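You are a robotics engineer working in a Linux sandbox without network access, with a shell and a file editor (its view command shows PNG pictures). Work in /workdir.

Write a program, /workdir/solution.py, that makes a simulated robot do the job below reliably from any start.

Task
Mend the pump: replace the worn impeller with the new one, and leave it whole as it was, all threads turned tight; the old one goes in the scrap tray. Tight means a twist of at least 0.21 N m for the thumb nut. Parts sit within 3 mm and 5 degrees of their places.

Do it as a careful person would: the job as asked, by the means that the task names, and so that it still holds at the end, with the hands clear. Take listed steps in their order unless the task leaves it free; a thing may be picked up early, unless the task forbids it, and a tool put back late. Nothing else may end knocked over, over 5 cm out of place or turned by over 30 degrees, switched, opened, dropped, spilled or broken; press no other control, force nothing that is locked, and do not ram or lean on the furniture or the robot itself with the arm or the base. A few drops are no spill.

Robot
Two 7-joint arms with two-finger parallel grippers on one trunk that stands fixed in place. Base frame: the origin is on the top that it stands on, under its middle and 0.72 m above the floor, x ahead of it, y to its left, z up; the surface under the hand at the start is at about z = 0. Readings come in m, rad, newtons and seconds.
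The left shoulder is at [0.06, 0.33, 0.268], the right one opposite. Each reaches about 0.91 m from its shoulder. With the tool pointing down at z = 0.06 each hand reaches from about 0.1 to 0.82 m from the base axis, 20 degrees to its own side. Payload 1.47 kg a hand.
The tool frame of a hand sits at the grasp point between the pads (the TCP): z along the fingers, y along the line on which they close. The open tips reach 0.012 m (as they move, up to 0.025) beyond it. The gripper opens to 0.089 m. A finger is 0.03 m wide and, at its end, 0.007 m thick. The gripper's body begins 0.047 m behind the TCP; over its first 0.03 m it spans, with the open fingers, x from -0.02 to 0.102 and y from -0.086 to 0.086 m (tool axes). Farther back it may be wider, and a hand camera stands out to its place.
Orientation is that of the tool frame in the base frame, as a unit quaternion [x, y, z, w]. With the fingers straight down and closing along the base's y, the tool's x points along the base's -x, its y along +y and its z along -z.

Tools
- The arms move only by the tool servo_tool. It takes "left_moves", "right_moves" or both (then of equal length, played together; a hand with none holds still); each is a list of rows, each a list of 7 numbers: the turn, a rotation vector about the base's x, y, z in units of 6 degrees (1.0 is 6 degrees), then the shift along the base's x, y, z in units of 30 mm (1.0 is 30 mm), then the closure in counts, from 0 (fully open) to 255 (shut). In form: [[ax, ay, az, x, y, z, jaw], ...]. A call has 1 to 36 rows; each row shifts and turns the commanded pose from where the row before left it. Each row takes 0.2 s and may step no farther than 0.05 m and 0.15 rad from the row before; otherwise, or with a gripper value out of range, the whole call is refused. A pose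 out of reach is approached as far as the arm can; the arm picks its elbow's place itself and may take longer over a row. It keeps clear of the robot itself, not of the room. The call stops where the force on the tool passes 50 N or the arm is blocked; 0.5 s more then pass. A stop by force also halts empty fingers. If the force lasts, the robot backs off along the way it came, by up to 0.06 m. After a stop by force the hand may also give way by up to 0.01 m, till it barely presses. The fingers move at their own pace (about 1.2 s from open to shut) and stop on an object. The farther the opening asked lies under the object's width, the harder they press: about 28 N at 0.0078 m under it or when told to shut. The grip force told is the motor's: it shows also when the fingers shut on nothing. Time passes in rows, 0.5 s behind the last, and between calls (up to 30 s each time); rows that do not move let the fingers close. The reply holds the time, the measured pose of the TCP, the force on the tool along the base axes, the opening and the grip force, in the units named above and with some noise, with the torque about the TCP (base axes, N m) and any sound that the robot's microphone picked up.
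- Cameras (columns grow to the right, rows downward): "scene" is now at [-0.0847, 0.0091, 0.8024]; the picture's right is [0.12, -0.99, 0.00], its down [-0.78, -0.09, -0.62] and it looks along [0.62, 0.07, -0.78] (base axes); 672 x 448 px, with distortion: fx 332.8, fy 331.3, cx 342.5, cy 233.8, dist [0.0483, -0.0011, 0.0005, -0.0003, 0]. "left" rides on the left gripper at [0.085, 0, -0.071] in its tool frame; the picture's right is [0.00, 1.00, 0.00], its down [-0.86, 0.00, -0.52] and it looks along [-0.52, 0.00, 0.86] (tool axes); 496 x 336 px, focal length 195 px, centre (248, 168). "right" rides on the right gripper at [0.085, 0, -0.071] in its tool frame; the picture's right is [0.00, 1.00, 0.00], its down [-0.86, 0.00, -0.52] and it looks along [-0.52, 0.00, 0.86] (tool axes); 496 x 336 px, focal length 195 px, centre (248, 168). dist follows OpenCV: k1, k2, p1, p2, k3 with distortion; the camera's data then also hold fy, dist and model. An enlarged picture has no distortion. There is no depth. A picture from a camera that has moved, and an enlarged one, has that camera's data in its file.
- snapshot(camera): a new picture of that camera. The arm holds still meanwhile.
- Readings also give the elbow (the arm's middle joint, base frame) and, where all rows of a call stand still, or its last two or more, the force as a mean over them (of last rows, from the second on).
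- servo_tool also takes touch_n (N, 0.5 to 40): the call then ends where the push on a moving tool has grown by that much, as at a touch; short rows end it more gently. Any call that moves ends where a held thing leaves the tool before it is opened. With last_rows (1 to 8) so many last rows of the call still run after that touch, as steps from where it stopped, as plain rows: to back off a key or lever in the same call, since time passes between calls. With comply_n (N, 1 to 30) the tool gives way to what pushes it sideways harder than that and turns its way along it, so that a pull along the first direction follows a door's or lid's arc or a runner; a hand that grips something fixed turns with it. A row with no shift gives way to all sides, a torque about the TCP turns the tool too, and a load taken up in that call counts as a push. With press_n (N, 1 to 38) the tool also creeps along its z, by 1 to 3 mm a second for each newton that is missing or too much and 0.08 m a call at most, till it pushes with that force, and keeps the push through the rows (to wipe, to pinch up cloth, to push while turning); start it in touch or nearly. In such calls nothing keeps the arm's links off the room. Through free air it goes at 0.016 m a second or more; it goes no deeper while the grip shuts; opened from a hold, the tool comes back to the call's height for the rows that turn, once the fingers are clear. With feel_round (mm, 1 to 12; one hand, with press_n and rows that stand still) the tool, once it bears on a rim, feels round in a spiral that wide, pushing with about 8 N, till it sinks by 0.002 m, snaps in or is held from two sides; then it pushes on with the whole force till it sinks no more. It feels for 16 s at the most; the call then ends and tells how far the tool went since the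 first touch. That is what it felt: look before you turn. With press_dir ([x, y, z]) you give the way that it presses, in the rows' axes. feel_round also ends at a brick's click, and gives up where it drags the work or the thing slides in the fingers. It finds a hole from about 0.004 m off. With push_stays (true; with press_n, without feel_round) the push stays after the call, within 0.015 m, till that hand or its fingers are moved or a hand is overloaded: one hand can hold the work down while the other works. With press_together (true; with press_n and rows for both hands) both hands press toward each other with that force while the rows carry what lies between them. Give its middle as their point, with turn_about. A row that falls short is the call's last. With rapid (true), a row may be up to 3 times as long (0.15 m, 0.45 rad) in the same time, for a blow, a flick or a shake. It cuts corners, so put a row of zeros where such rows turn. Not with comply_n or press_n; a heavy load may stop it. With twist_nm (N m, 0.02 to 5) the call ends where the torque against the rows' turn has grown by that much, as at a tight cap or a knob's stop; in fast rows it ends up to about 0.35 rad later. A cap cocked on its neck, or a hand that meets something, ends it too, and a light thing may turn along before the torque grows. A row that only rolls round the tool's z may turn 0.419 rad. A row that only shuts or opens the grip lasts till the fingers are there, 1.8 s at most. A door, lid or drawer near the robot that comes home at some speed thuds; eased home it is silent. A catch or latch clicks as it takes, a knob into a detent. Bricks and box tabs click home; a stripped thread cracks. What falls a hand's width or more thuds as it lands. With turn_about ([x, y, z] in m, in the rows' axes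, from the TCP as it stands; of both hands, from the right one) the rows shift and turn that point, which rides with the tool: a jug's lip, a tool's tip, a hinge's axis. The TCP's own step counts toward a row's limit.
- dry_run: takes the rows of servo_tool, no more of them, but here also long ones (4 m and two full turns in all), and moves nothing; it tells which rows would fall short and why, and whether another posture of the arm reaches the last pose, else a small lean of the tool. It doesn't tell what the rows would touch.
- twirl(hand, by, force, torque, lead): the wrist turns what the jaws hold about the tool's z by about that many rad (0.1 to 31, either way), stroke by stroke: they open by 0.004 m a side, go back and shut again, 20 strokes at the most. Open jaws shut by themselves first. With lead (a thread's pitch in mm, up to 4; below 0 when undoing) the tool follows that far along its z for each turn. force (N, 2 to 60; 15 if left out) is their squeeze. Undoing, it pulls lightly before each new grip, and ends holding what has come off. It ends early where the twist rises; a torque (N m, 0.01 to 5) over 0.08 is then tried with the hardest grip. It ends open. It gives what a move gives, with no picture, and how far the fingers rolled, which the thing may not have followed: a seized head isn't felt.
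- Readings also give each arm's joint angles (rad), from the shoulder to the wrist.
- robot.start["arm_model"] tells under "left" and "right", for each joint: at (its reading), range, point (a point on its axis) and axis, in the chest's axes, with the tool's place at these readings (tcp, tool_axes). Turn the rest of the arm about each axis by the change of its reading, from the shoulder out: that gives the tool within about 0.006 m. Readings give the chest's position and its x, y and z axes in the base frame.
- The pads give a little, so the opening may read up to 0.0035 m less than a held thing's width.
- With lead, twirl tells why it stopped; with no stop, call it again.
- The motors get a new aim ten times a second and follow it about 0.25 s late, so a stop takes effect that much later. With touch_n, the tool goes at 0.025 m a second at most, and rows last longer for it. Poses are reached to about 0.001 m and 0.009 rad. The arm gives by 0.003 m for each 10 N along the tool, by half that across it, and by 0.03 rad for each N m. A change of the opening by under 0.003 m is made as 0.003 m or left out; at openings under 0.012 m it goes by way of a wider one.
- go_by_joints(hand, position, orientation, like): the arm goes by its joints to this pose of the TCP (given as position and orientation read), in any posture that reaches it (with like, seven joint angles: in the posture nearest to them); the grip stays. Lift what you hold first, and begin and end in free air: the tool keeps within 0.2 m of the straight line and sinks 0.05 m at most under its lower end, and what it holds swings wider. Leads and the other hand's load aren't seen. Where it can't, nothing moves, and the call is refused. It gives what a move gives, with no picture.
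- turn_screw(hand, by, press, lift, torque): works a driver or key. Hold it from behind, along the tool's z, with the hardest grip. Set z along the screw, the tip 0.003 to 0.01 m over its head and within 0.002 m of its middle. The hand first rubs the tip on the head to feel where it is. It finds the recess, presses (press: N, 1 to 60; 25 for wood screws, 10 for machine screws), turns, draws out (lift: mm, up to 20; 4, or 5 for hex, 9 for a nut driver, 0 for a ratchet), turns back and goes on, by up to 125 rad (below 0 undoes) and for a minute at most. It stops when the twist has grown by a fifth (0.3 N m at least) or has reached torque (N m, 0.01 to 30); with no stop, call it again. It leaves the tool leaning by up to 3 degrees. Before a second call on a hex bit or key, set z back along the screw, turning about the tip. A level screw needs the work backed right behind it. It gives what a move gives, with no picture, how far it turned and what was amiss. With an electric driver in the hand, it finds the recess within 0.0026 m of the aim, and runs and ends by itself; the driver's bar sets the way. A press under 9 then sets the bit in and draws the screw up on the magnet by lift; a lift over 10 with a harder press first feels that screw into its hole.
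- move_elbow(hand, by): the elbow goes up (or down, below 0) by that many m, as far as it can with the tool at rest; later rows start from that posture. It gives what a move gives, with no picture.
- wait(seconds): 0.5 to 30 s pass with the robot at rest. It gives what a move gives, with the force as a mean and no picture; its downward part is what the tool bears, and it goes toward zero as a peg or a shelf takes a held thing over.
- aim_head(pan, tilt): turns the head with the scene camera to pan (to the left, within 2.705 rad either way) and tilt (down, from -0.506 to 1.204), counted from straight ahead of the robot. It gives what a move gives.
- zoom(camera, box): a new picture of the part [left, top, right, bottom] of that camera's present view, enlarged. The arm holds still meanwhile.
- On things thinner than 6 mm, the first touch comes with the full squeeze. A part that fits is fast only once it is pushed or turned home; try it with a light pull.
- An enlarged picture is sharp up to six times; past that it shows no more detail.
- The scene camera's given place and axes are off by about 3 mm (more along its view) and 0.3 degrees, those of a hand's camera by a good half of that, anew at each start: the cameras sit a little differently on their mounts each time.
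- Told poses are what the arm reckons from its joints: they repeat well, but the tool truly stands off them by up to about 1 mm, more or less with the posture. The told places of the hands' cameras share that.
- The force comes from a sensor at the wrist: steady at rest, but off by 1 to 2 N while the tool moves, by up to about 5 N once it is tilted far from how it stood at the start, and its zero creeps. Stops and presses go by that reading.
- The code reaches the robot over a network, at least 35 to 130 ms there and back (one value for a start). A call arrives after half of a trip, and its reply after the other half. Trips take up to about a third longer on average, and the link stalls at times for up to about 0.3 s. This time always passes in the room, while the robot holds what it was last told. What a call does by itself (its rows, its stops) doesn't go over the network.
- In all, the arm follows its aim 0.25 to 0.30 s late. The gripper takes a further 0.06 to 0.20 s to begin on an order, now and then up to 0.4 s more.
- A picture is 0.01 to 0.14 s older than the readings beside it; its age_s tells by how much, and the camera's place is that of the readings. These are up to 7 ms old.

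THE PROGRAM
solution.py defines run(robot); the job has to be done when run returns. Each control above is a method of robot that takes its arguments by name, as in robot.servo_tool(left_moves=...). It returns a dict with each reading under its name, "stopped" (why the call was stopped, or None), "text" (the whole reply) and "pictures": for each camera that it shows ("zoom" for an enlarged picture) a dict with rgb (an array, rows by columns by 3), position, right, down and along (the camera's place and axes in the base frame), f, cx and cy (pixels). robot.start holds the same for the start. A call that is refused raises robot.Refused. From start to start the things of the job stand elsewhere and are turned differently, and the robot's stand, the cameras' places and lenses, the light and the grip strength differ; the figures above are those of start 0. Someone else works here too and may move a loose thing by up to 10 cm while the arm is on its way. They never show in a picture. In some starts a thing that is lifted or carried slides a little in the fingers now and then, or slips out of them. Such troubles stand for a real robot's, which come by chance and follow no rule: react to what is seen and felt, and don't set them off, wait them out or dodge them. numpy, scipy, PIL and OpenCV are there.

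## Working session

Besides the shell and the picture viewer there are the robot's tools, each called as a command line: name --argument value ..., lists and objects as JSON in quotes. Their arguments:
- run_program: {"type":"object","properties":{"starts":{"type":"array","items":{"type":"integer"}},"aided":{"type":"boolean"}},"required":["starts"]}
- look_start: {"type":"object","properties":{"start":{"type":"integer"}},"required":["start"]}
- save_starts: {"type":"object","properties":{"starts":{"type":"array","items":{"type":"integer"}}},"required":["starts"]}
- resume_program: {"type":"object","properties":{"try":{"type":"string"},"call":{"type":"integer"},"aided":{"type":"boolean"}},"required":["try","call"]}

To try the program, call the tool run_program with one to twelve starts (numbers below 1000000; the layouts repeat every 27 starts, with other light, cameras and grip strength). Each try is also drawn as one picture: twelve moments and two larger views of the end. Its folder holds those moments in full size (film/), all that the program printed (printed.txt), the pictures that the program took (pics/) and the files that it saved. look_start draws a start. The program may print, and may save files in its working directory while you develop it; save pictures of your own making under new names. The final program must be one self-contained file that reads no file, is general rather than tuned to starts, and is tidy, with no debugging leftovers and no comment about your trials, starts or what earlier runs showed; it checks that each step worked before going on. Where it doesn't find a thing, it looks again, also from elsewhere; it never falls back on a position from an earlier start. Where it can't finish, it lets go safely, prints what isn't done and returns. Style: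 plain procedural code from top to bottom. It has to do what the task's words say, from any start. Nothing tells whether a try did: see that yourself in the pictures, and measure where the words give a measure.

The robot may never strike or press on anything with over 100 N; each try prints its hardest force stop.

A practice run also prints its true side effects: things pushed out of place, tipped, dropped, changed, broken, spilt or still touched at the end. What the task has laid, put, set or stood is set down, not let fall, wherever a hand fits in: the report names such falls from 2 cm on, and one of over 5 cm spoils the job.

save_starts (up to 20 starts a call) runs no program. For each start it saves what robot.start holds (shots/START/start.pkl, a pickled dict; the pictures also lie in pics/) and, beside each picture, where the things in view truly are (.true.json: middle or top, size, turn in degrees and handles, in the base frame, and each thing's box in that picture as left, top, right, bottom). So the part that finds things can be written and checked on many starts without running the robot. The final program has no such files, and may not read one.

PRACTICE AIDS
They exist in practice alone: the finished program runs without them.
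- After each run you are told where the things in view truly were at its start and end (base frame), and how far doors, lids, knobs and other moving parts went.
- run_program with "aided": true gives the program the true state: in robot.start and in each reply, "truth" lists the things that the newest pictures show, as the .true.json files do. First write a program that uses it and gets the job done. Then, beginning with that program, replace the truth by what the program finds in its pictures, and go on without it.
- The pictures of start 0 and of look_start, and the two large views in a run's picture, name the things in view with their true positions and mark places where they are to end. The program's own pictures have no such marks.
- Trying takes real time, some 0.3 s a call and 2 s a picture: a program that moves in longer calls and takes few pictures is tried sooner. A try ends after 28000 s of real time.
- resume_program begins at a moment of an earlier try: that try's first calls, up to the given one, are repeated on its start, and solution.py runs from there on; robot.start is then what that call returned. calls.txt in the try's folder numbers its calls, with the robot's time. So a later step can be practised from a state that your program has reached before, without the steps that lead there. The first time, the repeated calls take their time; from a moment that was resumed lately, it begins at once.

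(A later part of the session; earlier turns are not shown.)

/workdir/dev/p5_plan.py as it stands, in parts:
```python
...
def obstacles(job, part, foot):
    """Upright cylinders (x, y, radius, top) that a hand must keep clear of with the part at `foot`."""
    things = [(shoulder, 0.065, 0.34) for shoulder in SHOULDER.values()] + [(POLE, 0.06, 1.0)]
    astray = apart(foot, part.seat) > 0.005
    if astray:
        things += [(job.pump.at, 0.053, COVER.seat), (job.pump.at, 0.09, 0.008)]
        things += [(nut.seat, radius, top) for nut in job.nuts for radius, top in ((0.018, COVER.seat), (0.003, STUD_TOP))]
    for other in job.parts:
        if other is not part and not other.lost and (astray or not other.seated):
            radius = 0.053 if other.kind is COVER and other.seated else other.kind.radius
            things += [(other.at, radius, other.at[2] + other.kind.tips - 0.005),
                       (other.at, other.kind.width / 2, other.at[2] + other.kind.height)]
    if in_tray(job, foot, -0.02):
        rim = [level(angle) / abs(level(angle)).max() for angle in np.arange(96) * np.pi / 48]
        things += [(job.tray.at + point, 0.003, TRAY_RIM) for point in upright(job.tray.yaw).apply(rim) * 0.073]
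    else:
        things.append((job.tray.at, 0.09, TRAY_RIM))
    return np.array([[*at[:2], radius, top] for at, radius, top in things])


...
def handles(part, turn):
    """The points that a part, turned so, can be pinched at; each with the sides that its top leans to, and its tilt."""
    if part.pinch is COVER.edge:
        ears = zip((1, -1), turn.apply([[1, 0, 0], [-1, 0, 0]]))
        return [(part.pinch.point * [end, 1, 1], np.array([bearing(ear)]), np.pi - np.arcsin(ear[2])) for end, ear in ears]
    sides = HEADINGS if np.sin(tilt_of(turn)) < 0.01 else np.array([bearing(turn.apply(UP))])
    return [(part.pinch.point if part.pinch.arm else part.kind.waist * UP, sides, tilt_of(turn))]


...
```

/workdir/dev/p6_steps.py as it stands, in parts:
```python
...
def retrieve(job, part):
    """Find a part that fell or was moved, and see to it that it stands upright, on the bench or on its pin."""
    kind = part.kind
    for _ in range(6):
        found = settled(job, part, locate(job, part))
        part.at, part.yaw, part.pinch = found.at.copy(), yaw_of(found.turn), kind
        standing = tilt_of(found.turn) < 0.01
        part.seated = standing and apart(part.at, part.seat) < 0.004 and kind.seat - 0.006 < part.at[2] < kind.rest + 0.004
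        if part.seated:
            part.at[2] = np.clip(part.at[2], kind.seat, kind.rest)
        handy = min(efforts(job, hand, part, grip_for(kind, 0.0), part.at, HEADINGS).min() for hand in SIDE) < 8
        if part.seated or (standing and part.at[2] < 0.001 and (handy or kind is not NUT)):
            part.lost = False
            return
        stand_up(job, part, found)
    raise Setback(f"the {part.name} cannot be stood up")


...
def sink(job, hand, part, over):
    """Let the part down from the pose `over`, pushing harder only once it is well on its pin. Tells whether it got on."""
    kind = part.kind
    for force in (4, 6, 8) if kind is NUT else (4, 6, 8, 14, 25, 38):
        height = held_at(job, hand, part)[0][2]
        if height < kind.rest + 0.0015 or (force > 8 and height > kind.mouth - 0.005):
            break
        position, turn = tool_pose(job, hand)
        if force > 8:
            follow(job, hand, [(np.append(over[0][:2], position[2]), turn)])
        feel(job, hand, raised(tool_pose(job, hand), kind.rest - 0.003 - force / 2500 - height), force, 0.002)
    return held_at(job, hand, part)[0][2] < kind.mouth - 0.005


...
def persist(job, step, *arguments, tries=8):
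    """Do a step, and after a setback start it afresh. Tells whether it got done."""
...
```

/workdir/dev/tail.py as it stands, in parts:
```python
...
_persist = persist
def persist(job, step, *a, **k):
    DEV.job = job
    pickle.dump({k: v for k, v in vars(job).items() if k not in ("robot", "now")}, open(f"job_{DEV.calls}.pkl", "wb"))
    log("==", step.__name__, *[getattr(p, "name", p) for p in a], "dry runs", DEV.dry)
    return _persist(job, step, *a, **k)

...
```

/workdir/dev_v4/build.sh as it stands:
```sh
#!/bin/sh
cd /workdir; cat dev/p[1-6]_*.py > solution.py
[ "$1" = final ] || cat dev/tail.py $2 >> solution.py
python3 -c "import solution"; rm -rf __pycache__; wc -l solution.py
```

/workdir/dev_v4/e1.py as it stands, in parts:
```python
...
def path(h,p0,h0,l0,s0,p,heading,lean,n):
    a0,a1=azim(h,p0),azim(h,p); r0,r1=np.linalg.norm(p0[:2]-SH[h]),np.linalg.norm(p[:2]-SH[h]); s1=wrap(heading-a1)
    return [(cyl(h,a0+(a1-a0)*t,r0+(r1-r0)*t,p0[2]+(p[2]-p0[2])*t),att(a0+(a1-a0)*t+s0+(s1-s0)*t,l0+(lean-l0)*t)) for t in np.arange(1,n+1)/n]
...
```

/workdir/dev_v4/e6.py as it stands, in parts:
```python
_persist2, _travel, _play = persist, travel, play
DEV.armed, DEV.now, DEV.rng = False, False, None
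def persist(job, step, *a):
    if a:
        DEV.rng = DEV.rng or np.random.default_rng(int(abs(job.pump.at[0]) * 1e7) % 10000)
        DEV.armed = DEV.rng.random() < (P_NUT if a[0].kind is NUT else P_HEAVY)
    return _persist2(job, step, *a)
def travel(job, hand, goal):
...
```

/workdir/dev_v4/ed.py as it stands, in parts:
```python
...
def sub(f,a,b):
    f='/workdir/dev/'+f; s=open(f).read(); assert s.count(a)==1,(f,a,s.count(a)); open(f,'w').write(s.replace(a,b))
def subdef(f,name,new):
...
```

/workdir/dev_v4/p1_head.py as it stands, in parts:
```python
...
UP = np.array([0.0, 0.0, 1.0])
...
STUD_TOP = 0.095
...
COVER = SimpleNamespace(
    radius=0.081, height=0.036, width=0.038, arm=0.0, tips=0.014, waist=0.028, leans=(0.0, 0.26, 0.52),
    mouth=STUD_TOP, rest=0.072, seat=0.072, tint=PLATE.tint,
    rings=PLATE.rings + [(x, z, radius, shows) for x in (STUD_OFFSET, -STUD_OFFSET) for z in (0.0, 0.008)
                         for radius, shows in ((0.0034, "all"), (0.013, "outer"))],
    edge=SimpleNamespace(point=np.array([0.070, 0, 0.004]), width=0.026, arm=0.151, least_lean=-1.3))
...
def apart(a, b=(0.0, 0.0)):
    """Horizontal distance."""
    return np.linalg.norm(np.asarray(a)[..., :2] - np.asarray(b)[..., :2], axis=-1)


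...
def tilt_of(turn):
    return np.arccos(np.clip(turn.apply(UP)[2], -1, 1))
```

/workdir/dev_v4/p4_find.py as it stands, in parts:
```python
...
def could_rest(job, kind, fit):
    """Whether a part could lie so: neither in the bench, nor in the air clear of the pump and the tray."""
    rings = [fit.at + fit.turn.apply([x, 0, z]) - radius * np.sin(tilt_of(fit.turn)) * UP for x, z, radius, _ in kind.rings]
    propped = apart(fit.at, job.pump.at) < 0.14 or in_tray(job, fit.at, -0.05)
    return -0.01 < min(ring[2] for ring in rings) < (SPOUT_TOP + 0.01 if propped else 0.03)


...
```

```bash
cd /workdir; python3 - <<'E'
import sys; sys.path.insert(0,'/workdir/dev')
from ed import *
sub('p4_find.py','''    rings = [fit.at + fit.turn.apply([x, 0, z]) - radius * np.sin(tilt_of(fit.turn)) * UP for x, z, radius, _ in kind.rings]
''','''    lowest = fit.at[2] + min(fit.turn.apply([x, 0, z])[2] - radius * np.sin(tilt_of(fit.turn))
                             for x, z, radius, _ in kind.rings)
''')
sub('p4_find.py','''min(ring[2] for ring in rings)''','''lowest''')
sub('p5_plan.py','''        things += [(nut.seat, radius, top) for nut in job.nuts for radius, top in ((0.018, COVER.seat), (0.003, STUD_TOP))]
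''','''        for nut in job.nuts:
            things += [(nut.seat, 0.018, COVER.seat), (nut.seat, 0.003, STUD_TOP)]
''')
sub('p5_plan.py','''np.pi - np.arcsin(ear[2])) for end, ear in ears]''','''np.pi - np.arcsin(ear[2]))
                for end, ear in ears]''')
sub('p6_steps.py','''        part.seated = standing and apart(part.at, part.seat) < 0.004 and kind.seat - 0.006 < part.at[2] < kind.rest + 0.004
''','''        on_pin = apart(part.at, part.seat) < 0.004 and kind.seat - 0.006 < part.at[2] < kind.rest + 0.004
        part.seated = standing and on_pin
''')
sub('p6_steps.py','''"""Let the part down from the pose `over`, pushing harder only once it is well on its pin. Tells whether it got on."""''','''"""Let the part down from the pose `over`, pushing hard only once it is on its pin. Tells whether it got on."""''')
sub('e6.py','''def persist(job, step, *a):
    if a:''','''def persist(job, step, *a, **k):
    if a and not k:''')
sub('e6.py','''_persist2(job, step, *a)''','''_persist2(job, step, *a, **k)''')
E
(cat dev/e6.py; echo "P_NUT, P_HEAVY = 0.3, 0.6") > /tmp/e.py; dev/build.sh x /tmp/e.py
```

```text
1750 solution.py
```

run_program --starts '[270,272,274,277,281,283,284,290,294,296]' --aided true

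```text
start 270: the program ran to its end; ended at 925 s after 561 calls; force stops 0; side effects: none; picture: runs/037_start270/film.png
truly, at the start (base frame, m): new impeller middle [0.669, 0.108, 0.02], turned -52.0 degrees; pump cover middle [0.45, 0.06, 0.09], turned 180.0 degrees; thumb nut middle [0.518, 0.06, 0.089], turned 180.0 degrees; thumb nut middle [0.382, 0.06, 0.089], turned 180.0 degrees; worn impeller middle [0.45, 0.06, 0.072], turned 180.0 degrees; scrap top [0.67, -0.06, 0.004], turned 180.0 degrees; leaflet middle [0.646, -0.262, 0.133], turned 180.0 degrees; scrap tray middle [0.67, -0.06, 0.018], turned 180.0 degrees
truly, at the end (base frame, m): new impeller middle [0.45, 0.06, 0.072], turned 35.0 degrees; pump cover middle [0.45, 0.059, 0.09], turned 180.0 degrees; thumb nut middle [0.518, 0.06, 0.089], turned 169.0 degrees; thumb nut middle [0.382, 0.06, 0.089], turned -14.0 degrees; worn impeller middle [0.68, -0.059, 0.024], turned 103.0 degrees; scrap top [0.678, -0.063, 0.004], turned 177.0 degrees
350.6 Setback: the worn impeller slipped out of the fingers
446.0 Setback: the fingers missed the new impeller
505.7 Setback: the new impeller slipped out of the fingers
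580.5 Setback: the pump cover slipped out of the fingers
925.1 The pump is mended.

start 272: the program ran to its end; ended at 582 s after 345 calls; force stops 0; side effects: none; picture: runs/037_start272/film.png
truly, at the start (base frame, m): new impeller middle [0.09, 0.17, 0.02], turned 156.0 degrees; pump cover middle [0.24, 0.05, 0.09], turned -90.0 degrees; thumb nut middle [0.24, 0.118, 0.089], turned -90.0 degrees; thumb nut middle [0.24, -0.018, 0.089], turned -90.0 degrees; worn impeller middle [0.24, 0.05, 0.072], turned -90.0 degrees; scrap top [0.297, 0.228, 0.004], turned 166.0 degrees; leaflet middle [0.553, 0.134, 0.133], turned -100.0 degrees; scrap tray middle [0.297, 0.228, 0.018], turned 166.0 degrees
truly, at the end (base frame, m): new impeller middle [0.09, 0.17, 0.02], turned 156.0 degrees; pump cover middle [0.239, 0.05, 0.09], turned -90.0 degrees; thumb nut middle [0.385, 0.08, 0.009], turned -97.0 degrees; thumb nut middle [0.313, 0.008, 0.014], turned 14.0 degrees; worn impeller middle [0.24, 0.05, 0.072], turned -90.0 degrees; scrap top [0.297, 0.228, 0.004], turned 166.0 degrees
290.0 Setback: the thumb nut slipped out of the fingers
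333.8 Setback: the thumb nut is caught
338.6 Setback: the hand is caught
341.2 Setback: the hand is caught
344.5 Setback: the hand is caught
347.3 Setback: the hand is caught
349.9 Setback: the hand is caught
582.1 Setback: the thumb nut is not to be seen
582.1 Not done: take off the second nut; take off the cover; lay the worn impeller in the scrap tray; fit the new im

start 274: the program ran to its end; ended at 2164 s after 1185 calls; force stops 0; side effects: tp nut0 on the floor; picture: runs/037_start274/film.png
truly, at the start (base frame, m): new impeller middle [0.389, 0.39, 0.02], turned -81.0 degrees; pump cover middle [0.311, 0.255, 0.09], turned -135.0 degrees; thumb nut middle [0.359, 0.303, 0.089], turned -135.0 degrees; thumb nut middle [0.263, 0.207, 0.089], turned -135.0 degrees; worn impeller middle [0.311, 0.255, 0.072], turned -135.0 degrees; scrap top [0.551, 0.325, 0.004], turned -135.0 degrees; leaflet middle [0.617, 0.105, 0.133], turned -136.0 degrees; scrap tray middle [0.551, 0.325, 0.018], turned -135.0 degrees
truly, at the end (base frame, m): new impeller middle [0.311, 0.254, 0.072], turned -81.0 degrees; pump cover middle [0.311, 0.254, 0.09], turned -135.0 degrees; thumb nut middle [0.263, 0.207, 0.089], turned -167.0 degrees; worn impeller middle [0.546, 0.32, 0.024], turned 28.0 degrees; scrap top [0.553, 0.327, 0.004], turned -135.0 degrees; leaflet middle [0.617, 0.105, 0.133], turned -136.0 degrees; scrap tray middle [0.553, 0.327, 0.018], turned -135.0 degrees
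359.2 Setback: the pump cover slipped out of the fingers
442.3 Setback: the worn impeller slipped out of the fingers
632.1 Setback: the pump cover slipped out of the fingers
985.9 Setback: the thumb nut slipped out of the fingers
1142.4 Setback: the thumb nut is not to be seen
1384.5 Setback: the thumb nut is not to be seen
1537.2 Setback: the thumb nut is not to be seen
1696.6 Setback: the thumb nut is not to be seen
1851.2 Setback: the thumb nut is not to be seen
2010.5 Setback: the thumb nut is not to be seen
2163.7 Setback: the thumb nut is not to be seen
2163.7 Not done: fit and tighten the second nut

start 277: the program ran to its end; ended at 1065 s after 596 calls; force stops 0; side effects: none; picture: runs/037_start277/film.png
truly, at the start (base frame, m): new impeller middle [0.18, 0.316, 0.02], turned -55.0 degrees; pump cover middle [0.311, 0.255, 0.09], turned -135.0 degrees; thumb nut middle [0.359, 0.303, 0.089], turned -135.0 degrees; thumb nut middle [0.263, 0.206, 0.089], turned -135.0 degrees; worn impeller middle [0.311, 0.255, 0.072], turned -135.0 degrees; scrap top [0.472, 0.368, 0.004], turned 89.0 degrees; leaflet middle [0.673, 0.137, 0.133], turned -129.0 degrees; scrap tray middle [0.472, 0.368, 0.018], turned 89.0 degrees
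truly, at the end (base frame, m): pump cover middle [0.311, 0.255, 0.09], turned 45.0 degrees; thumb nut middle [0.359, 0.303, 0.089], turned -3.0 degrees; thumb nut middle [0.263, 0.206, 0.089], turned -111.0 degrees; worn impeller middle [0.476, 0.369, 0.024], turned -135.0 degrees; scrap top [0.472, 0.368, 0.004], turned 89.0 degrees
350.9 Setback: the pump cover slipped out of the fingers
469.7 Setback: the fingers missed the pump cover
613.2 Setback: the new impeller slipped out of the fingers
1065.3 The pump is mended.

start 281: the program ran to its end; ended at 1198 s after 685 calls; force stops 0; side effects: none; picture: runs/037_start281/film.png
truly, at the start (base frame, m): new impeller middle [0.1, 0.108, 0.02], turned 75.0 degrees; pump cover middle [0.19, 0.0, 0.09], turned -90.0 degrees; thumb nut middle [0.19, 0.068, 0.089], turned -90.0 degrees; thumb nut middle [0.19, -0.068, 0.089], turned -90.0 degrees; worn impeller middle [0.19, 0.0, 0.072], turned -90.0 degrees; scrap top [0.263, 0.18, 0.004], turned 33.0 degrees; leaflet middle [0.496, 0.067, 0.133], turned -90.0 degrees; scrap tray middle [0.263, 0.18, 0.018], turned 33.0 degrees
truly, at the end (base frame, m): new impeller middle [0.19, 0.0, 0.072], turned 90.0 degrees; pump cover middle [0.19, 0.0, 0.09], turned -90.0 degrees; thumb nut middle [0.19, 0.068, 0.089], turned -81.0 degrees; thumb nut middle [0.19, -0.068, 0.089], turned -40.0 degrees; worn impeller middle [0.265, 0.18, 0.024], turned -55.0 degrees; scrap top [0.263, 0.179, 0.004], turned 33.0 degrees
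322.9 Setback: the pump cover slipped out of the fingers
394.4 Setback: the worn impeller slipped out of the fingers
467.1 Setback: the fingers missed the worn impeller
546.4 Setback: the new impeller slipped out of the fingers
812.0 Setback: the pump cover slipped out of the fingers
1198.2 The pump is mended.

start 283: the program ran to its end; ended at 1061 s after 669 calls; force stops 0; side effects: none; picture: runs/037_start283/film.png
truly, at the start (base frame, m): new impeller middle [0.064, 0.126, 0.02], turned 90.0 degrees; pump cover middle [0.24, 0.05, 0.09], turned -90.0 degrees; thumb nut middle [0.24, 0.118, 0.089], turned -90.0 degrees; thumb nut middle [0.24, -0.018, 0.089], turned -90.0 degrees; worn impeller middle [0.24, 0.05, 0.072], turned -90.0 degrees; scrap top [0.306, 0.207, 0.004], turned -92.0 degrees; leaflet middle [0.521, 0.112, 0.133], turned -87.0 degrees
truly, at the end (base frame, m): new impeller middle [0.24, 0.05, 0.072], turned 90.0 degrees; pump cover middle [0.241, 0.05, 0.09], turned -90.0 degrees; thumb nut middle [0.24, -0.018, 0.089], turned -20.0 degrees; thumb nut middle [0.14, -0.316, 0.014], turned 55.0 degrees; worn impeller middle [0.31, 0.205, 0.024], turned -120.0 degrees; scrap top [0.306, 0.207, 0.004], turned -92.0 degrees
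322.0 Setback: the pump cover slipped out of the fingers
390.7 Setback: the worn impeller slipped out of the fingers
596.1 Setback: the pump cover slipped out of the fingers
887.8 Setback: neither hand can get at the thumb nut
910.6 Setback: neither hand can get at the thumb nut
933.0 Setback: neither hand can get at the thumb nut
955.6 Setback: neither hand can get at the thumb nut
978.3 Setback: neither hand can get at the thumb nut
1001.1 Setback: neither hand can get at the thumb nut
1023.4 Setback: neither hand can get at the thumb nut
1045.7 Setback: neither hand can get at the thumb nut
1060.8 Not done: fit and tighten the second nut

start 284: the program ran to its end; ended at 1294 s after 731 calls; force stops 0; side effects: none; picture: runs/037_start284/film.png
truly, at the start (base frame, m): new impeller middle [0.496, -0.266, 0.02], turned -161.0 degrees; pump cover middle [0.29, -0.276, 0.09], turned 135.0 degrees; thumb nut middle [0.338, -0.324, 0.089], turned 135.0 degrees; thumb nut middle [0.242, -0.228, 0.089], turned 135.0 degrees; worn impeller middle [0.29, -0.276, 0.072], turned 135.0 degrees; scrap top [0.361, -0.516, 0.004], turned 135.0 degrees; leaflet middle [0.199, -0.649, 0.133], turned 131.0 degrees; scrap tray middle [0.361, -0.516, 0.018], turned 135.0 degrees
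truly, at the end (base frame, m): new impeller middle [0.29, -0.276, 0.072], turned -161.0 degrees; pump cover middle [0.29, -0.275, 0.09], turned 135.0 degrees; thumb nut middle [0.338, -0.324, 0.089], turned -175.0 degrees; thumb nut middle [0.242, -0.228, 0.089], turned -58.0 degrees; worn impeller middle [0.365, -0.515, 0.024], turned 119.0 degrees; scrap top [0.361, -0.517, 0.004], turned 135.0 degrees
truly, parts that move: clipper lever turns from -45 (shut) to 8 (open) degrees: -45 at the start, -45 to -45 on the way, -45 at the end
70.8 Setback: the left camera's views of the pump do not agree
201.9 Setback: the thumb nut slipped out of the fingers
437.5 Setback: the thumb nut slipped out of the fingers
670.8 Setback: the pump cover slipped out of the fingers
748.8 Setback: the worn impeller slipped out of the fingers
804.1 Setback: the worn impeller slipped out of the fingers
1293.9 The pump is mended.

start 290: the program ran to its end; ended at 1302 s after 716 calls; force stops 0; side effects: none; picture: runs/037_start290/film.png
truly, at the start (base frame, m): new impeller middle [0.096, 0.097, 0.02], turned -85.0 degrees; pump cover middle [0.19, 0.0, 0.09], turned -90.0 degrees; thumb nut middle [0.19, 0.068, 0.089], turned -90.0 degrees; thumb nut middle [0.19, -0.068, 0.089], turned -90.0 degrees; worn impeller middle [0.19, 0.0, 0.072], turned -90.0 degrees; scrap top [0.266, 0.172, 0.004], turned -41.0 degrees; leaflet middle [0.522, 0.169, 0.133], turned -89.0 degrees; scrap tray middle [0.266, 0.172, 0.018], turned -41.0 degrees
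truly, at the end (base frame, m): new impeller middle [0.19, 0.0, 0.072], turned -64.0 degrees; pump cover middle [0.189, 0.0, 0.09], turned -90.0 degrees; thumb nut middle [0.19, 0.068, 0.089], turned 153.0 degrees; thumb nut middle [0.19, -0.068, 0.089], turned -47.0 degrees; worn impeller middle [0.266, 0.173, 0.024], turned 14.0 degrees; scrap top [0.267, 0.173, 0.004], turned -40.0 degrees
354.6 Setback: the worn impeller slipped out of the fingers
461.5 Setback: the fingers missed the worn impeller
503.0 Setback: the fingers missed the worn impeller
706.9 Setback: the new impeller slipped out of the fingers
1301.8 The pump is mended.

start 294: the program ran to its end; ended at 2109 s after 1148 calls; force stops 0; side effects: tp worn was dropped, not set down; picture: runs/037_start294/film.png
truly, at the start (base frame, m): new impeller middle [0.262, 0.404, 0.02], turned -11.0 degrees; pump cover middle [0.24, 0.255, 0.09], turned -135.0 degrees; thumb nut middle [0.288, 0.303, 0.089], turned -135.0 degrees; thumb nut middle [0.192, 0.206, 0.089], turned -135.0 degrees; worn impeller middle [0.24, 0.255, 0.072], turned -135.0 degrees; scrap top [0.481, 0.325, 0.004], turned -135.0 degrees; leaflet middle [0.505, 0.085, 0.133], turned -135.0 degrees; scrap tray middle [0.481, 0.325, 0.018], turned -135.0 degrees
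truly, at the end (base frame, m): new impeller middle [0.241, 0.255, 0.072], turned 90.0 degrees; pump cover middle [0.241, 0.255, 0.09], turned -135.0 degrees; thumb nut middle [0.375, 0.19, 0.009], turned 111.0 degrees; thumb nut middle [0.325, 0.111, 0.009], turned -84.0 degrees; worn impeller middle [0.486, 0.326, 0.024], turned 180.0 degrees; scrap top [0.483, 0.326, 0.004], turned -135.0 degrees; leaflet middle [0.525, 0.069, 0.133], turned -133.0 degrees; scrap tray middle [0.483, 0.326, 0.018], turned -135.0 degrees
178.2 Setback: the thumb nut slipped out of the fingers
300.9 Setback: the thumb nut found no firm footing
361.4 Setback: the fingers missed the thumb nut
530.4 Setback: the thumb nut slipped out of the fingers
661.6 Setback: the worn impeller slipped out of the fingers
801.6 Setback: the new impeller slipped out of the fingers
885.5 Setback: neither hand can get at the new impeller
1448.4 Setback: the right hand fell short
1986.3 Setback: the thumb nut slipped out of the fingers
2023.2 Setback: the right hand fell short
2032.7 Setback: the right hand finds no way up
2040.2 Setback: the right hand finds no way up
2047.8 Setback: the right hand finds no way up
2055.2 Setback: the right hand finds no way up
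2063.1 Setback: the right hand finds no way up
2070.4 Setback: the right hand finds no way up
2073.3 Setback: the right hand finds no way up
2078.3 Setback: the right hand finds no way up
2083.2 Setback: the right hand finds no way up
2088.1 Setback: the right hand finds no way up
2093.0 Setback: the right hand finds no way up
2097.9 Setback: the right hand finds no way up
2102.8 Setback: the right hand finds no way up
2107.7 Setback: the right hand finds no way up
2107.7 Not done: fit and tighten the first nut; fit and tighten the second nut; take the hands clear

start 296: the program ran to its end; ended at 1131 s after 646 calls; force stops 0; side effects: none; picture: runs/037_start296/film.png
truly, at the start (base frame, m): new impeller middle [0.501, 0.228, 0.02], turned 25.0 degrees; pump cover middle [0.45, 0.06, 0.09], turned -180.0 degrees; thumb nut middle [0.518, 0.06, 0.089], turned -180.0 degrees; thumb nut middle [0.382, 0.06, 0.089], turned -180.0 degrees; worn impeller middle [0.45, 0.06, 0.072], turned -180.0 degrees; scrap top [0.67, -0.06, 0.004], turned -180.0 degrees; leaflet middle [0.576, -0.291, 0.133], turned 178.0 degrees; scrap tray middle [0.67, -0.06, 0.018], turned -180.0 degrees
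truly, at the end (base frame, m): pump cover middle [0.45, 0.059, 0.09], turned 0.0 degrees; thumb nut middle [0.518, 0.06, 0.089], turned -147.0 degrees; thumb nut middle [0.382, 0.06, 0.089], turned 138.0 degrees; worn impeller middle [0.676, -0.064, 0.024], turned 175.0 degrees; scrap top [0.67, -0.06, 0.004], turned 180.0 degrees
444.0 Setback: the pump cover slipped out of the fingers
609.6 Setback: the thumb nut slipped out of the fingers
727.0 Setback: the thumb nut slipped out of the fingers
1130.7 The pump is mended.
```

```bash
cd /workdir; echo 272; sed -n '/DROPPED/,/ 3[6-9][0-9]\./p' runs/037_start272/log.txt | cut -c1-230 | head -70; echo; echo 274;  grep -A12 "DROPPED thumb" runs/037_start274/log.txt | cut -c1-200
```

```text
272
[ 290.0 #182] DROPPED thumb nut row 35/41 at [293.7, -97.4, 154.4] from pump 156 -> ([0.316, 0.009, 0.014], 'tilt', 90, 'from pump', 86)
Setback: the thumb nut slipped out of the fingers
[ 290.0 #182]    true new impeller [0.09, 0.17, 0.02] tilt 0 [0.0, 0.04]
[ 290.0 #182]    true pump cover [0.24, 0.05, 0.09] tilt 0 [0.072, 0.108]
[ 290.0 #182]    true thumb nut [0.385, 0.08, 0.009] tilt 0 [0.0, 0.018]
[ 290.0 #182]    true thumb nut [0.316, 0.009, 0.014] tilt 90 [-0.005, 0.033]
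[ 290.0 #182]    true worn impeller [0.24, 0.05, 0.072] tilt 0 [0.052, 0.092]
[ 293.1 #186]    elbow right [-40.1, -311.1, 547.9] -> [-25.1, -329.0, 553.0] 1.0s None
[ 295.6 #189]   snapshot right v010
[ 296.9 #190]    elbow right [-49.1, -326.0, 545.0] -> [-22.1, -376.0, 550.0] 1.3s None
[ 305.8 #196]   lying thumb nut ['v011', 'v012'] cpu 2 ([383.9, 78.3, 20.8], 'tilt 31 share 0.23', 'err [1.0, -5.9, 19.5] true tilt 0 yaw -97.0')
[ 311.4 #199]   lying thumb nut ['v013', 'v014'] cpu 4 ([317.2, -0.4, 13.6], 'tilt 90 share 0.70', 'err [0.7, -0.4, -0.4] true tilt 90 yaw 4.0')
[ 311.4 #200]   choose_righting ('right', 'heading 1.62 leans 1.07 1.07 end 1.57')
[ 319.2 #203]   look thumb nut v015 at [317.6, -1.6, 14.0] moved [0.4, -1.2] share 0.85 err [1.0, -1.6, 0.0] true tilt 90 yaw 4.0
[ 330.9 #209]    note {} None [315.4, 3.9, 31.0] [-2.9, -3.1, 8.1] 0.22 0.0269 
[ 333.8 #212]    stop {'touch_n': 15}  [317.0, 2.2, 43.5] [0.4, -4.4, -2.2] 0.18 0.0269 
Setback: the thumb nut is caught
[ 333.8 #212]    true new impeller [0.09, 0.17, 0.02] tilt 0 [0.0, 0.04]
[ 333.8 #212]    true pump cover [0.24, 0.05, 0.09] tilt 0 [0.072, 0.108]
[ 333.8 #212]    true thumb nut [0.385, 0.08, 0.009] tilt 0 [0.0, 0.018]
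[ 333.8 #212]    true thumb nut [0.317, 0.007, 0.026] tilt 91 [0.009, 0.043]
[ 333.8 #212]    true worn impeller [0.24, 0.05, 0.072] tilt 0 [0.052, 0.092]
[ 335.3 #214]    stop {'touch_n': 15}  [316.9, 2.2, 43.5] [0.2, -3.8, -2.8] 0.2 0.0269 
[ 338.6 #217]    stop {'touch_n': 15}  [316.6, 2.6, 43.5] [0.9, -0.8, -2.8] 0.12 0.0372 
Setback: the hand is caught
[ 338.6 #217]    true new impeller [0.09, 0.17, 0.02] tilt 0 [0.0, 0.04]
[ 338.6 #217]    true pump cover [0.24, 0.05, 0.09] tilt 0 [0.072, 0.108]
[ 338.6 #217]    true thumb nut [0.385, 0.08, 0.009] tilt 0 [0.0, 0.018]
[ 338.6 #217]    true thumb nut [0.313, 0.008, 0.014] tilt 90 [-0.004, 0.031]
[ 338.6 #217]    true worn impeller [0.24, 0.05, 0.072] tilt 0 [0.052, 0.092]
[ 341.2 #220]    stop {'touch_n': 15}  [318.6, 2.9, 43.6] [3.4, -0.5, -4.3] 0.06 0.0468 
Setback: the hand is caught
[ 341.2 #220]    true new impeller [0.09, 0.17, 0.02] tilt 0 [0.0, 0.04]
[ 341.2 #220]    true pump cover [0.24, 0.05, 0.09] tilt 0 [0.072, 0.108]
[ 341.2 #220]    true thumb nut [0.385, 0.08, 0.009] tilt 0 [0.0, 0.018]
[ 341.2 #220]    true thumb nut [0.313, 0.008, 0.014] tilt 90 [-0.004, 0.031]
[ 341.2 #220]    true worn impeller [0.24, 0.05, 0.072] tilt 0 [0.052, 0.092]
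[ 344.5 #223]    stop {'touch_n': 15}  [318.2, 1.2, 44.2] [2.4, 0.4, -0.7] 0.07 0.0567 
Setback: the hand is caught
[ 344.5 #223]    true new impeller [0.09, 0.17, 0.02] tilt 0 [0.0, 0.04]
[ 344.5 #223]    true pump cover [0.24, 0.05, 0.09] tilt 0 [0.072, 0.108]
[ 344.5 #223]    true thumb nut [0.385, 0.08, 0.009] tilt 0 [0.0, 0.018]
[ 344.5 #223]    true thumb nut [0.313, 0.008, 0.014] tilt 90 [-0.004, 0.031]
[ 344.5 #223]    true worn impeller [0.24, 0.05, 0.072] tilt 0 [0.052, 0.092]
[ 347.3 #226]    stop {'touch_n': 15}  [319.2, -0.2, 45.6] [3.1, -0.8, -2.5] 0.1 0.0668 
Setback: the hand is caught
[ 347.3 #226]    true new impeller [0.09, 0.17, 0.02] tilt 0 [0.0, 0.04]
[ 347.3 #226]    true pump cover [0.24, 0.05, 0.09] tilt 0 [0.072, 0.108]
[ 347.3 #226]    true thumb nut [0.385, 0.08, 0.009] tilt 0 [0.0, 0.018]
[ 347.3 #226]    true thumb nut [0.313, 0.008, 0.014] tilt 90 [-0.004, 0.031]
[ 347.3 #226]    true worn impeller [0.24, 0.05, 0.072] tilt 0 [0.052, 0.092]
[ 349.9 #229]    stop {'touch_n': 15}  [320.3, -1.5, 46.8] [2.4, -0.1, -0.4] 0.06 0.0769 
Setback: the hand is caught
[ 349.9 #229]    true new impeller [0.09, 0.17, 0.02] tilt 0 [0.0, 0.04]
[ 349.9 #229]    true pump cover [0.24, 0.05, 0.09] tilt 0 [0.072, 0.108]
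[ 349.9 #229]    true thumb nut [0.385, 0.08, 0.009] tilt 0 [0.0, 0.018]
[ 349.9 #229]    true thumb nut [0.313, 0.008, 0.014] tilt 90 [-0.004, 0.031]
[ 349.9 #229]    true worn impeller [0.24, 0.05, 0.072] tilt 0 [0.052, 0.092]
[ 364.1 #236]   snapshot right v016

274
[ 985.9 #570] DROPPED thumb nut row 8/12 at [387.0, 276.7, 153.9] from pump 80 -> ([0.263, 0.207, 0.089], 'tilt', 0, 'from pump', 66)
Setback: the thumb nut slipped out of the fingers
[ 985.9 #570]    true new impeller [0.311, 0.254, 0.072] tilt 0 [0.052, 0.092]
[ 985.9 #570]    true pump cover [0.311, 0.254, 0.09] tilt 0 [0.072, 0.108]
[ 985.9 #570]    true thumb nut [-0.024, 0.769, -0.699] tilt 94 [-0.72, -0.679]
[ 985.9 #570]    true thumb nut [0.263, 0.207, 0.089] tilt 0 [0.08, 0.098]
[ 985.9 #570]    true worn impeller [0.546, 0.32, 0.024] tilt 0 [0.004, 0.044]
[ 996.4 #577]   snapshot left v047
[ 998.2 #578]    elbow left [62.1, 495.1, 516.0] -> [-21.3, 377.9, 550.1] 1.8s None
[1005.4 #581]   snapshot left v048
[1021.2 #588]   lying thumb nut ['v049', 'v050'] cpu 1 ([422.5, 32.8, 59.6], 'tilt 87 share 0.00', 'err [165.3, -181.1, -28.9] true tilt 0 yaw -167.0')
[1026.7 #591]   lying thumb nut ['v051', 'v052'] cpu 0 None
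[1026.7 #591]   lying thumb nut ['v053', 'v054'] cpu 0 None
```

```bash
cd /workdir; echo 283; grep "DROPPED\|true thumb" runs/037_start283/log.txt | cut -c1-200 | head -20; sed -n '/== refit thumb nut/,$p' runs/037_start283/log.txt | cut -c1-200 | sed -n 20,60p; echo 284; grep "look pump v\|calibr" runs/037_start284/log.txt
```

```text
283
[ 322.0 #202] DROPPED pump cover row 18/22 at [369.1, -219.7, 140.0] from pump 298 -> ([0.382, -0.227, 0.018], 'tilt', 0, 'from pump', 311)
[ 322.0 #202]    true thumb nut [0.355, -0.055, 0.009] tilt 0 [0.0, 0.018]
[ 322.0 #202]    true thumb nut [0.295, -0.1, 0.009] tilt 0 [0.0, 0.018]
[ 390.7 #248] DROPPED worn impeller row 7/12 at [298.4, 173.7, 166.5] from pump 137 -> ([0.297, 0.182, 0.024], 'tilt', 0, 'from pump', 144)
[ 390.7 #248]    true thumb nut [0.355, -0.055, 0.009] tilt 0 [0.0, 0.018]
[ 390.7 #248]    true thumb nut [0.295, -0.1, 0.009] tilt 0 [0.0, 0.018]
[ 596.1 #410] DROPPED pump cover row 10/19 at [316.8, -50.5, 157.3] from pump 126 -> ([0.413, -0.127, 0.018], 'tilt', 0, 'from pump', 247)
[ 596.1 #410]    true thumb nut [0.429, -0.003, 0.012] tilt 40 [-0.007, 0.032]
[ 596.1 #410]    true thumb nut [0.14, -0.316, 0.014] tilt 90 [-0.003, 0.031]
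[ 887.8 #578]    true thumb nut [0.24, -0.018, 0.089] tilt 0 [0.08, 0.098]
[ 887.8 #578]    true thumb nut [0.14, -0.316, 0.014] tilt 90 [-0.003, 0.031]
[ 910.6 #591]    true thumb nut [0.24, -0.018, 0.089] tilt 0 [0.08, 0.098]
[ 910.6 #591]    true thumb nut [0.14, -0.316, 0.014] tilt 90 [-0.003, 0.031]
[ 933.0 #603]    true thumb nut [0.24, -0.018, 0.089] tilt 0 [0.08, 0.098]
[ 933.0 #603]    true thumb nut [0.14, -0.316, 0.014] tilt 90 [-0.003, 0.031]
[ 955.6 #615]    true thumb nut [0.24, -0.018, 0.089] tilt 0 [0.08, 0.098]
[ 955.6 #615]    true thumb nut [0.14, -0.316, 0.014] tilt 90 [-0.003, 0.031]
[ 978.3 #627]    true thumb nut [0.24, -0.018, 0.089] tilt 0 [0.08, 0.098]
[ 978.3 #627]    true thumb nut [0.14, -0.316, 0.014] tilt 90 [-0.003, 0.031]
[1001.1 #639]    true thumb nut [0.24, -0.018, 0.089] tilt 0 [0.08, 0.098]
[ 849.1 #555] twirl 0.32 fingers rolled: 0.541 | strokes: 2 | stopped: the twist at the wrist rose to the torque asked for
[ 866.4 #561] twirl 0.32 fingers rolled: 0.017 | strokes: 2 | stopped: the twist at the wrist rose to the torque asked for
[ 870.4 #565]   seated? v040 [240.8, -18.3, 80.3] share 1.00
[ 870.4 #565] == refit thumb nut dry runs 120
[ 870.4 #567]   choose_grasp ('thumb nut', ('right', [1.31, -0.0]))
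[ 872.3 #569]   look thumb nut v041 at [346.4, -71.4, 0.0] moved [-9.3, -16.9] share 0.01 err [106.4, -53.4, -80.0] true tilt 0 yaw -20.0
[ 878.2 #572]   snapshot right v042
[ 887.8 #578]   lying thumb nut ['v043', 'v044'] cpu 6 ([133.6, -309.8, 13.0], 'tilt 90 share 0.86', 'err [0.9, 0.9, -0.9] true tilt 90 yaw 55.0')
Setback: neither hand can get at the thumb nut
[ 887.8 #578]    true new impeller [0.24, 0.05, 0.072] tilt 0 [0.052, 0.092]
[ 887.8 #578]    true pump cover [0.241, 0.05, 0.09] tilt 0 [0.072, 0.108]
[ 887.8 #578]    true thumb nut [0.24, -0.018, 0.089] tilt 0 [0.08, 0.098]
[ 887.8 #578]    true thumb nut [0.14, -0.316, 0.014] tilt 90 [-0.003, 0.031]
[ 887.8 #578]    true worn impeller [0.31, 0.205, 0.024] tilt 0 [0.004, 0.044]
[ 896.2 #582]    elbow right [11.1, -483.9, 518.0] -> [-22.9, -439.2, 532.1] 1.1s None
[ 902.2 #585]   snapshot right v045
[ 910.6 #591]   lying thumb nut ['v046', 'v047'] cpu 5 ([133.2, -310.1, 12.4], 'tilt 90 share 0.86', 'err [0.5, 0.7, -1.6] true tilt 90 yaw 55.0')
Setback: neither hand can get at the thumb nut
[ 910.6 #591]    true new impeller [0.24, 0.05, 0.072] tilt 0 [0.052, 0.092]
[ 910.6 #591]    true pump cover [0.241, 0.05, 0.09] tilt 0 [0.072, 0.108]
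[ 910.6 #591]    true thumb nut [0.24, -0.018, 0.089] tilt 0 [0.08, 0.098]
[ 910.6 #591]    true thumb nut [0.14, -0.316, 0.014] tilt 90 [-0.003, 0.031]
[ 910.6 #591]    true worn impeller [0.31, 0.205, 0.024] tilt 0 [0.004, 0.044]
[ 924.7 #597]   snapshot right v048
[ 933.0 #603]   lying thumb nut ['v049', 'v050'] cpu 5 ([133.1, -310.1, 12.0], 'tilt 90 share 0.87', 'err [0.4, 0.7, -1.9] true tilt 90 yaw 55.0')
Setback: neither hand can get at the thumb nut
[ 933.0 #603]    true new impeller [0.24, 0.05, 0.072] tilt 0 [0.052, 0.092]
[ 933.0 #603]    true pump cover [0.241, 0.05, 0.09] tilt 0 [0.072, 0.108]
[ 933.0 #603]    true thumb nut [0.24, -0.018, 0.089] tilt 0 [0.08, 0.098]
[ 933.0 #603]    true thumb nut [0.14, -0.316, 0.014] tilt 90 [-0.003, 0.031]
[ 933.0 #603]    true worn impeller [0.31, 0.205, 0.024] tilt 0 [0.004, 0.044]
[ 947.3 #609]   snapshot right v051
[ 955.6 #615]   lying thumb nut ['v052', 'v053'] cpu 5 ([133.3, -310.0, 12.6], 'tilt 90 share 0.89', 'err [0.6, 0.8, -1.3] true tilt 90 yaw 55.0')
Setback: neither hand can get at the thumb nut
[ 955.6 #615]    true new impeller [0.24, 0.05, 0.072] tilt 0 [0.052, 0.092]
[ 955.6 #615]    true pump cover [0.241, 0.05, 0.09] tilt 0 [0.072, 0.108]
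[ 955.6 #615]    true thumb nut [0.24, -0.018, 0.089] tilt 0 [0.08, 0.098]
[ 955.6 #615]    true thumb nut [0.14, -0.316, 0.014] tilt 90 [-0.003, 0.031]
[ 955.6 #615]    true worn impeller [0.31, 0.205, 0.024] tilt 0 [0.004, 0.044]
[ 970.0 #621]   snapshot right v054
[ 978.3 #627]   lying thumb nut ['v055', 'v056'] cpu 6 ([133.3, -309.9, 12.5], 'tilt 90 share 0.87', 'err [0.6, 0.9, -1.5] true tilt 90 yaw 55.0')
284
[  36.5 #24]   look pump v002 at [290.0, -277.2, 72.0] moved [-1.4, 1.8] share 0.48 
[  36.5 #24]   look pump v003 at [292.2, -274.3, 72.0] moved [0.8, 4.6] share 0.43 
[  36.5 #24]   look pump v004 at [290.0, -274.3, 72.0] moved [-1.4, 4.7] share 0.50 
[  36.5 #24]   calibrated [1.2, 1.6, -3.7, -0.8, -0.3, -0.4] at [290.4, -275.5, 72.0] yaw 134.81 share 0.88
[  70.8 #46]   look pump v005 at [291.0, -277.0, 72.0] moved [0.5, -1.4] share 0.61 
[  70.8 #46]   look pump v006 at [291.0, -276.8, 72.0] moved [0.5, -1.3] share 0.83 
[  70.8 #46]   look pump v007 at [290.9, -275.5, 72.0] moved [0.5, 0.1] share 0.76 
[  70.8 #46]   calibrated [0.1, 0.5, 1.6, -0.1, 2.3, 1.4] at [290.5, -276.2, 72.0] yaw 134.89 share 0.40
[  88.2 #65]   look pump v008 at [290.6, -277.5, 72.0] moved [0.2, -1.9] share 0.71 
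[  88.2 #65]   look pump v009 at [291.4, -276.7, 72.0] moved [1.0, -1.1] share 0.77 
[  88.2 #65]   look pump v010 at [290.9, -275.5, 72.0] moved [0.5, 0.0] share 0.72 
[  88.2 #65]   calibrated [0.1, 0.3, 2.0, -0.0, 3.2, 1.9] at [290.9, -276.4, 72.0] yaw 134.89 share 0.90
```

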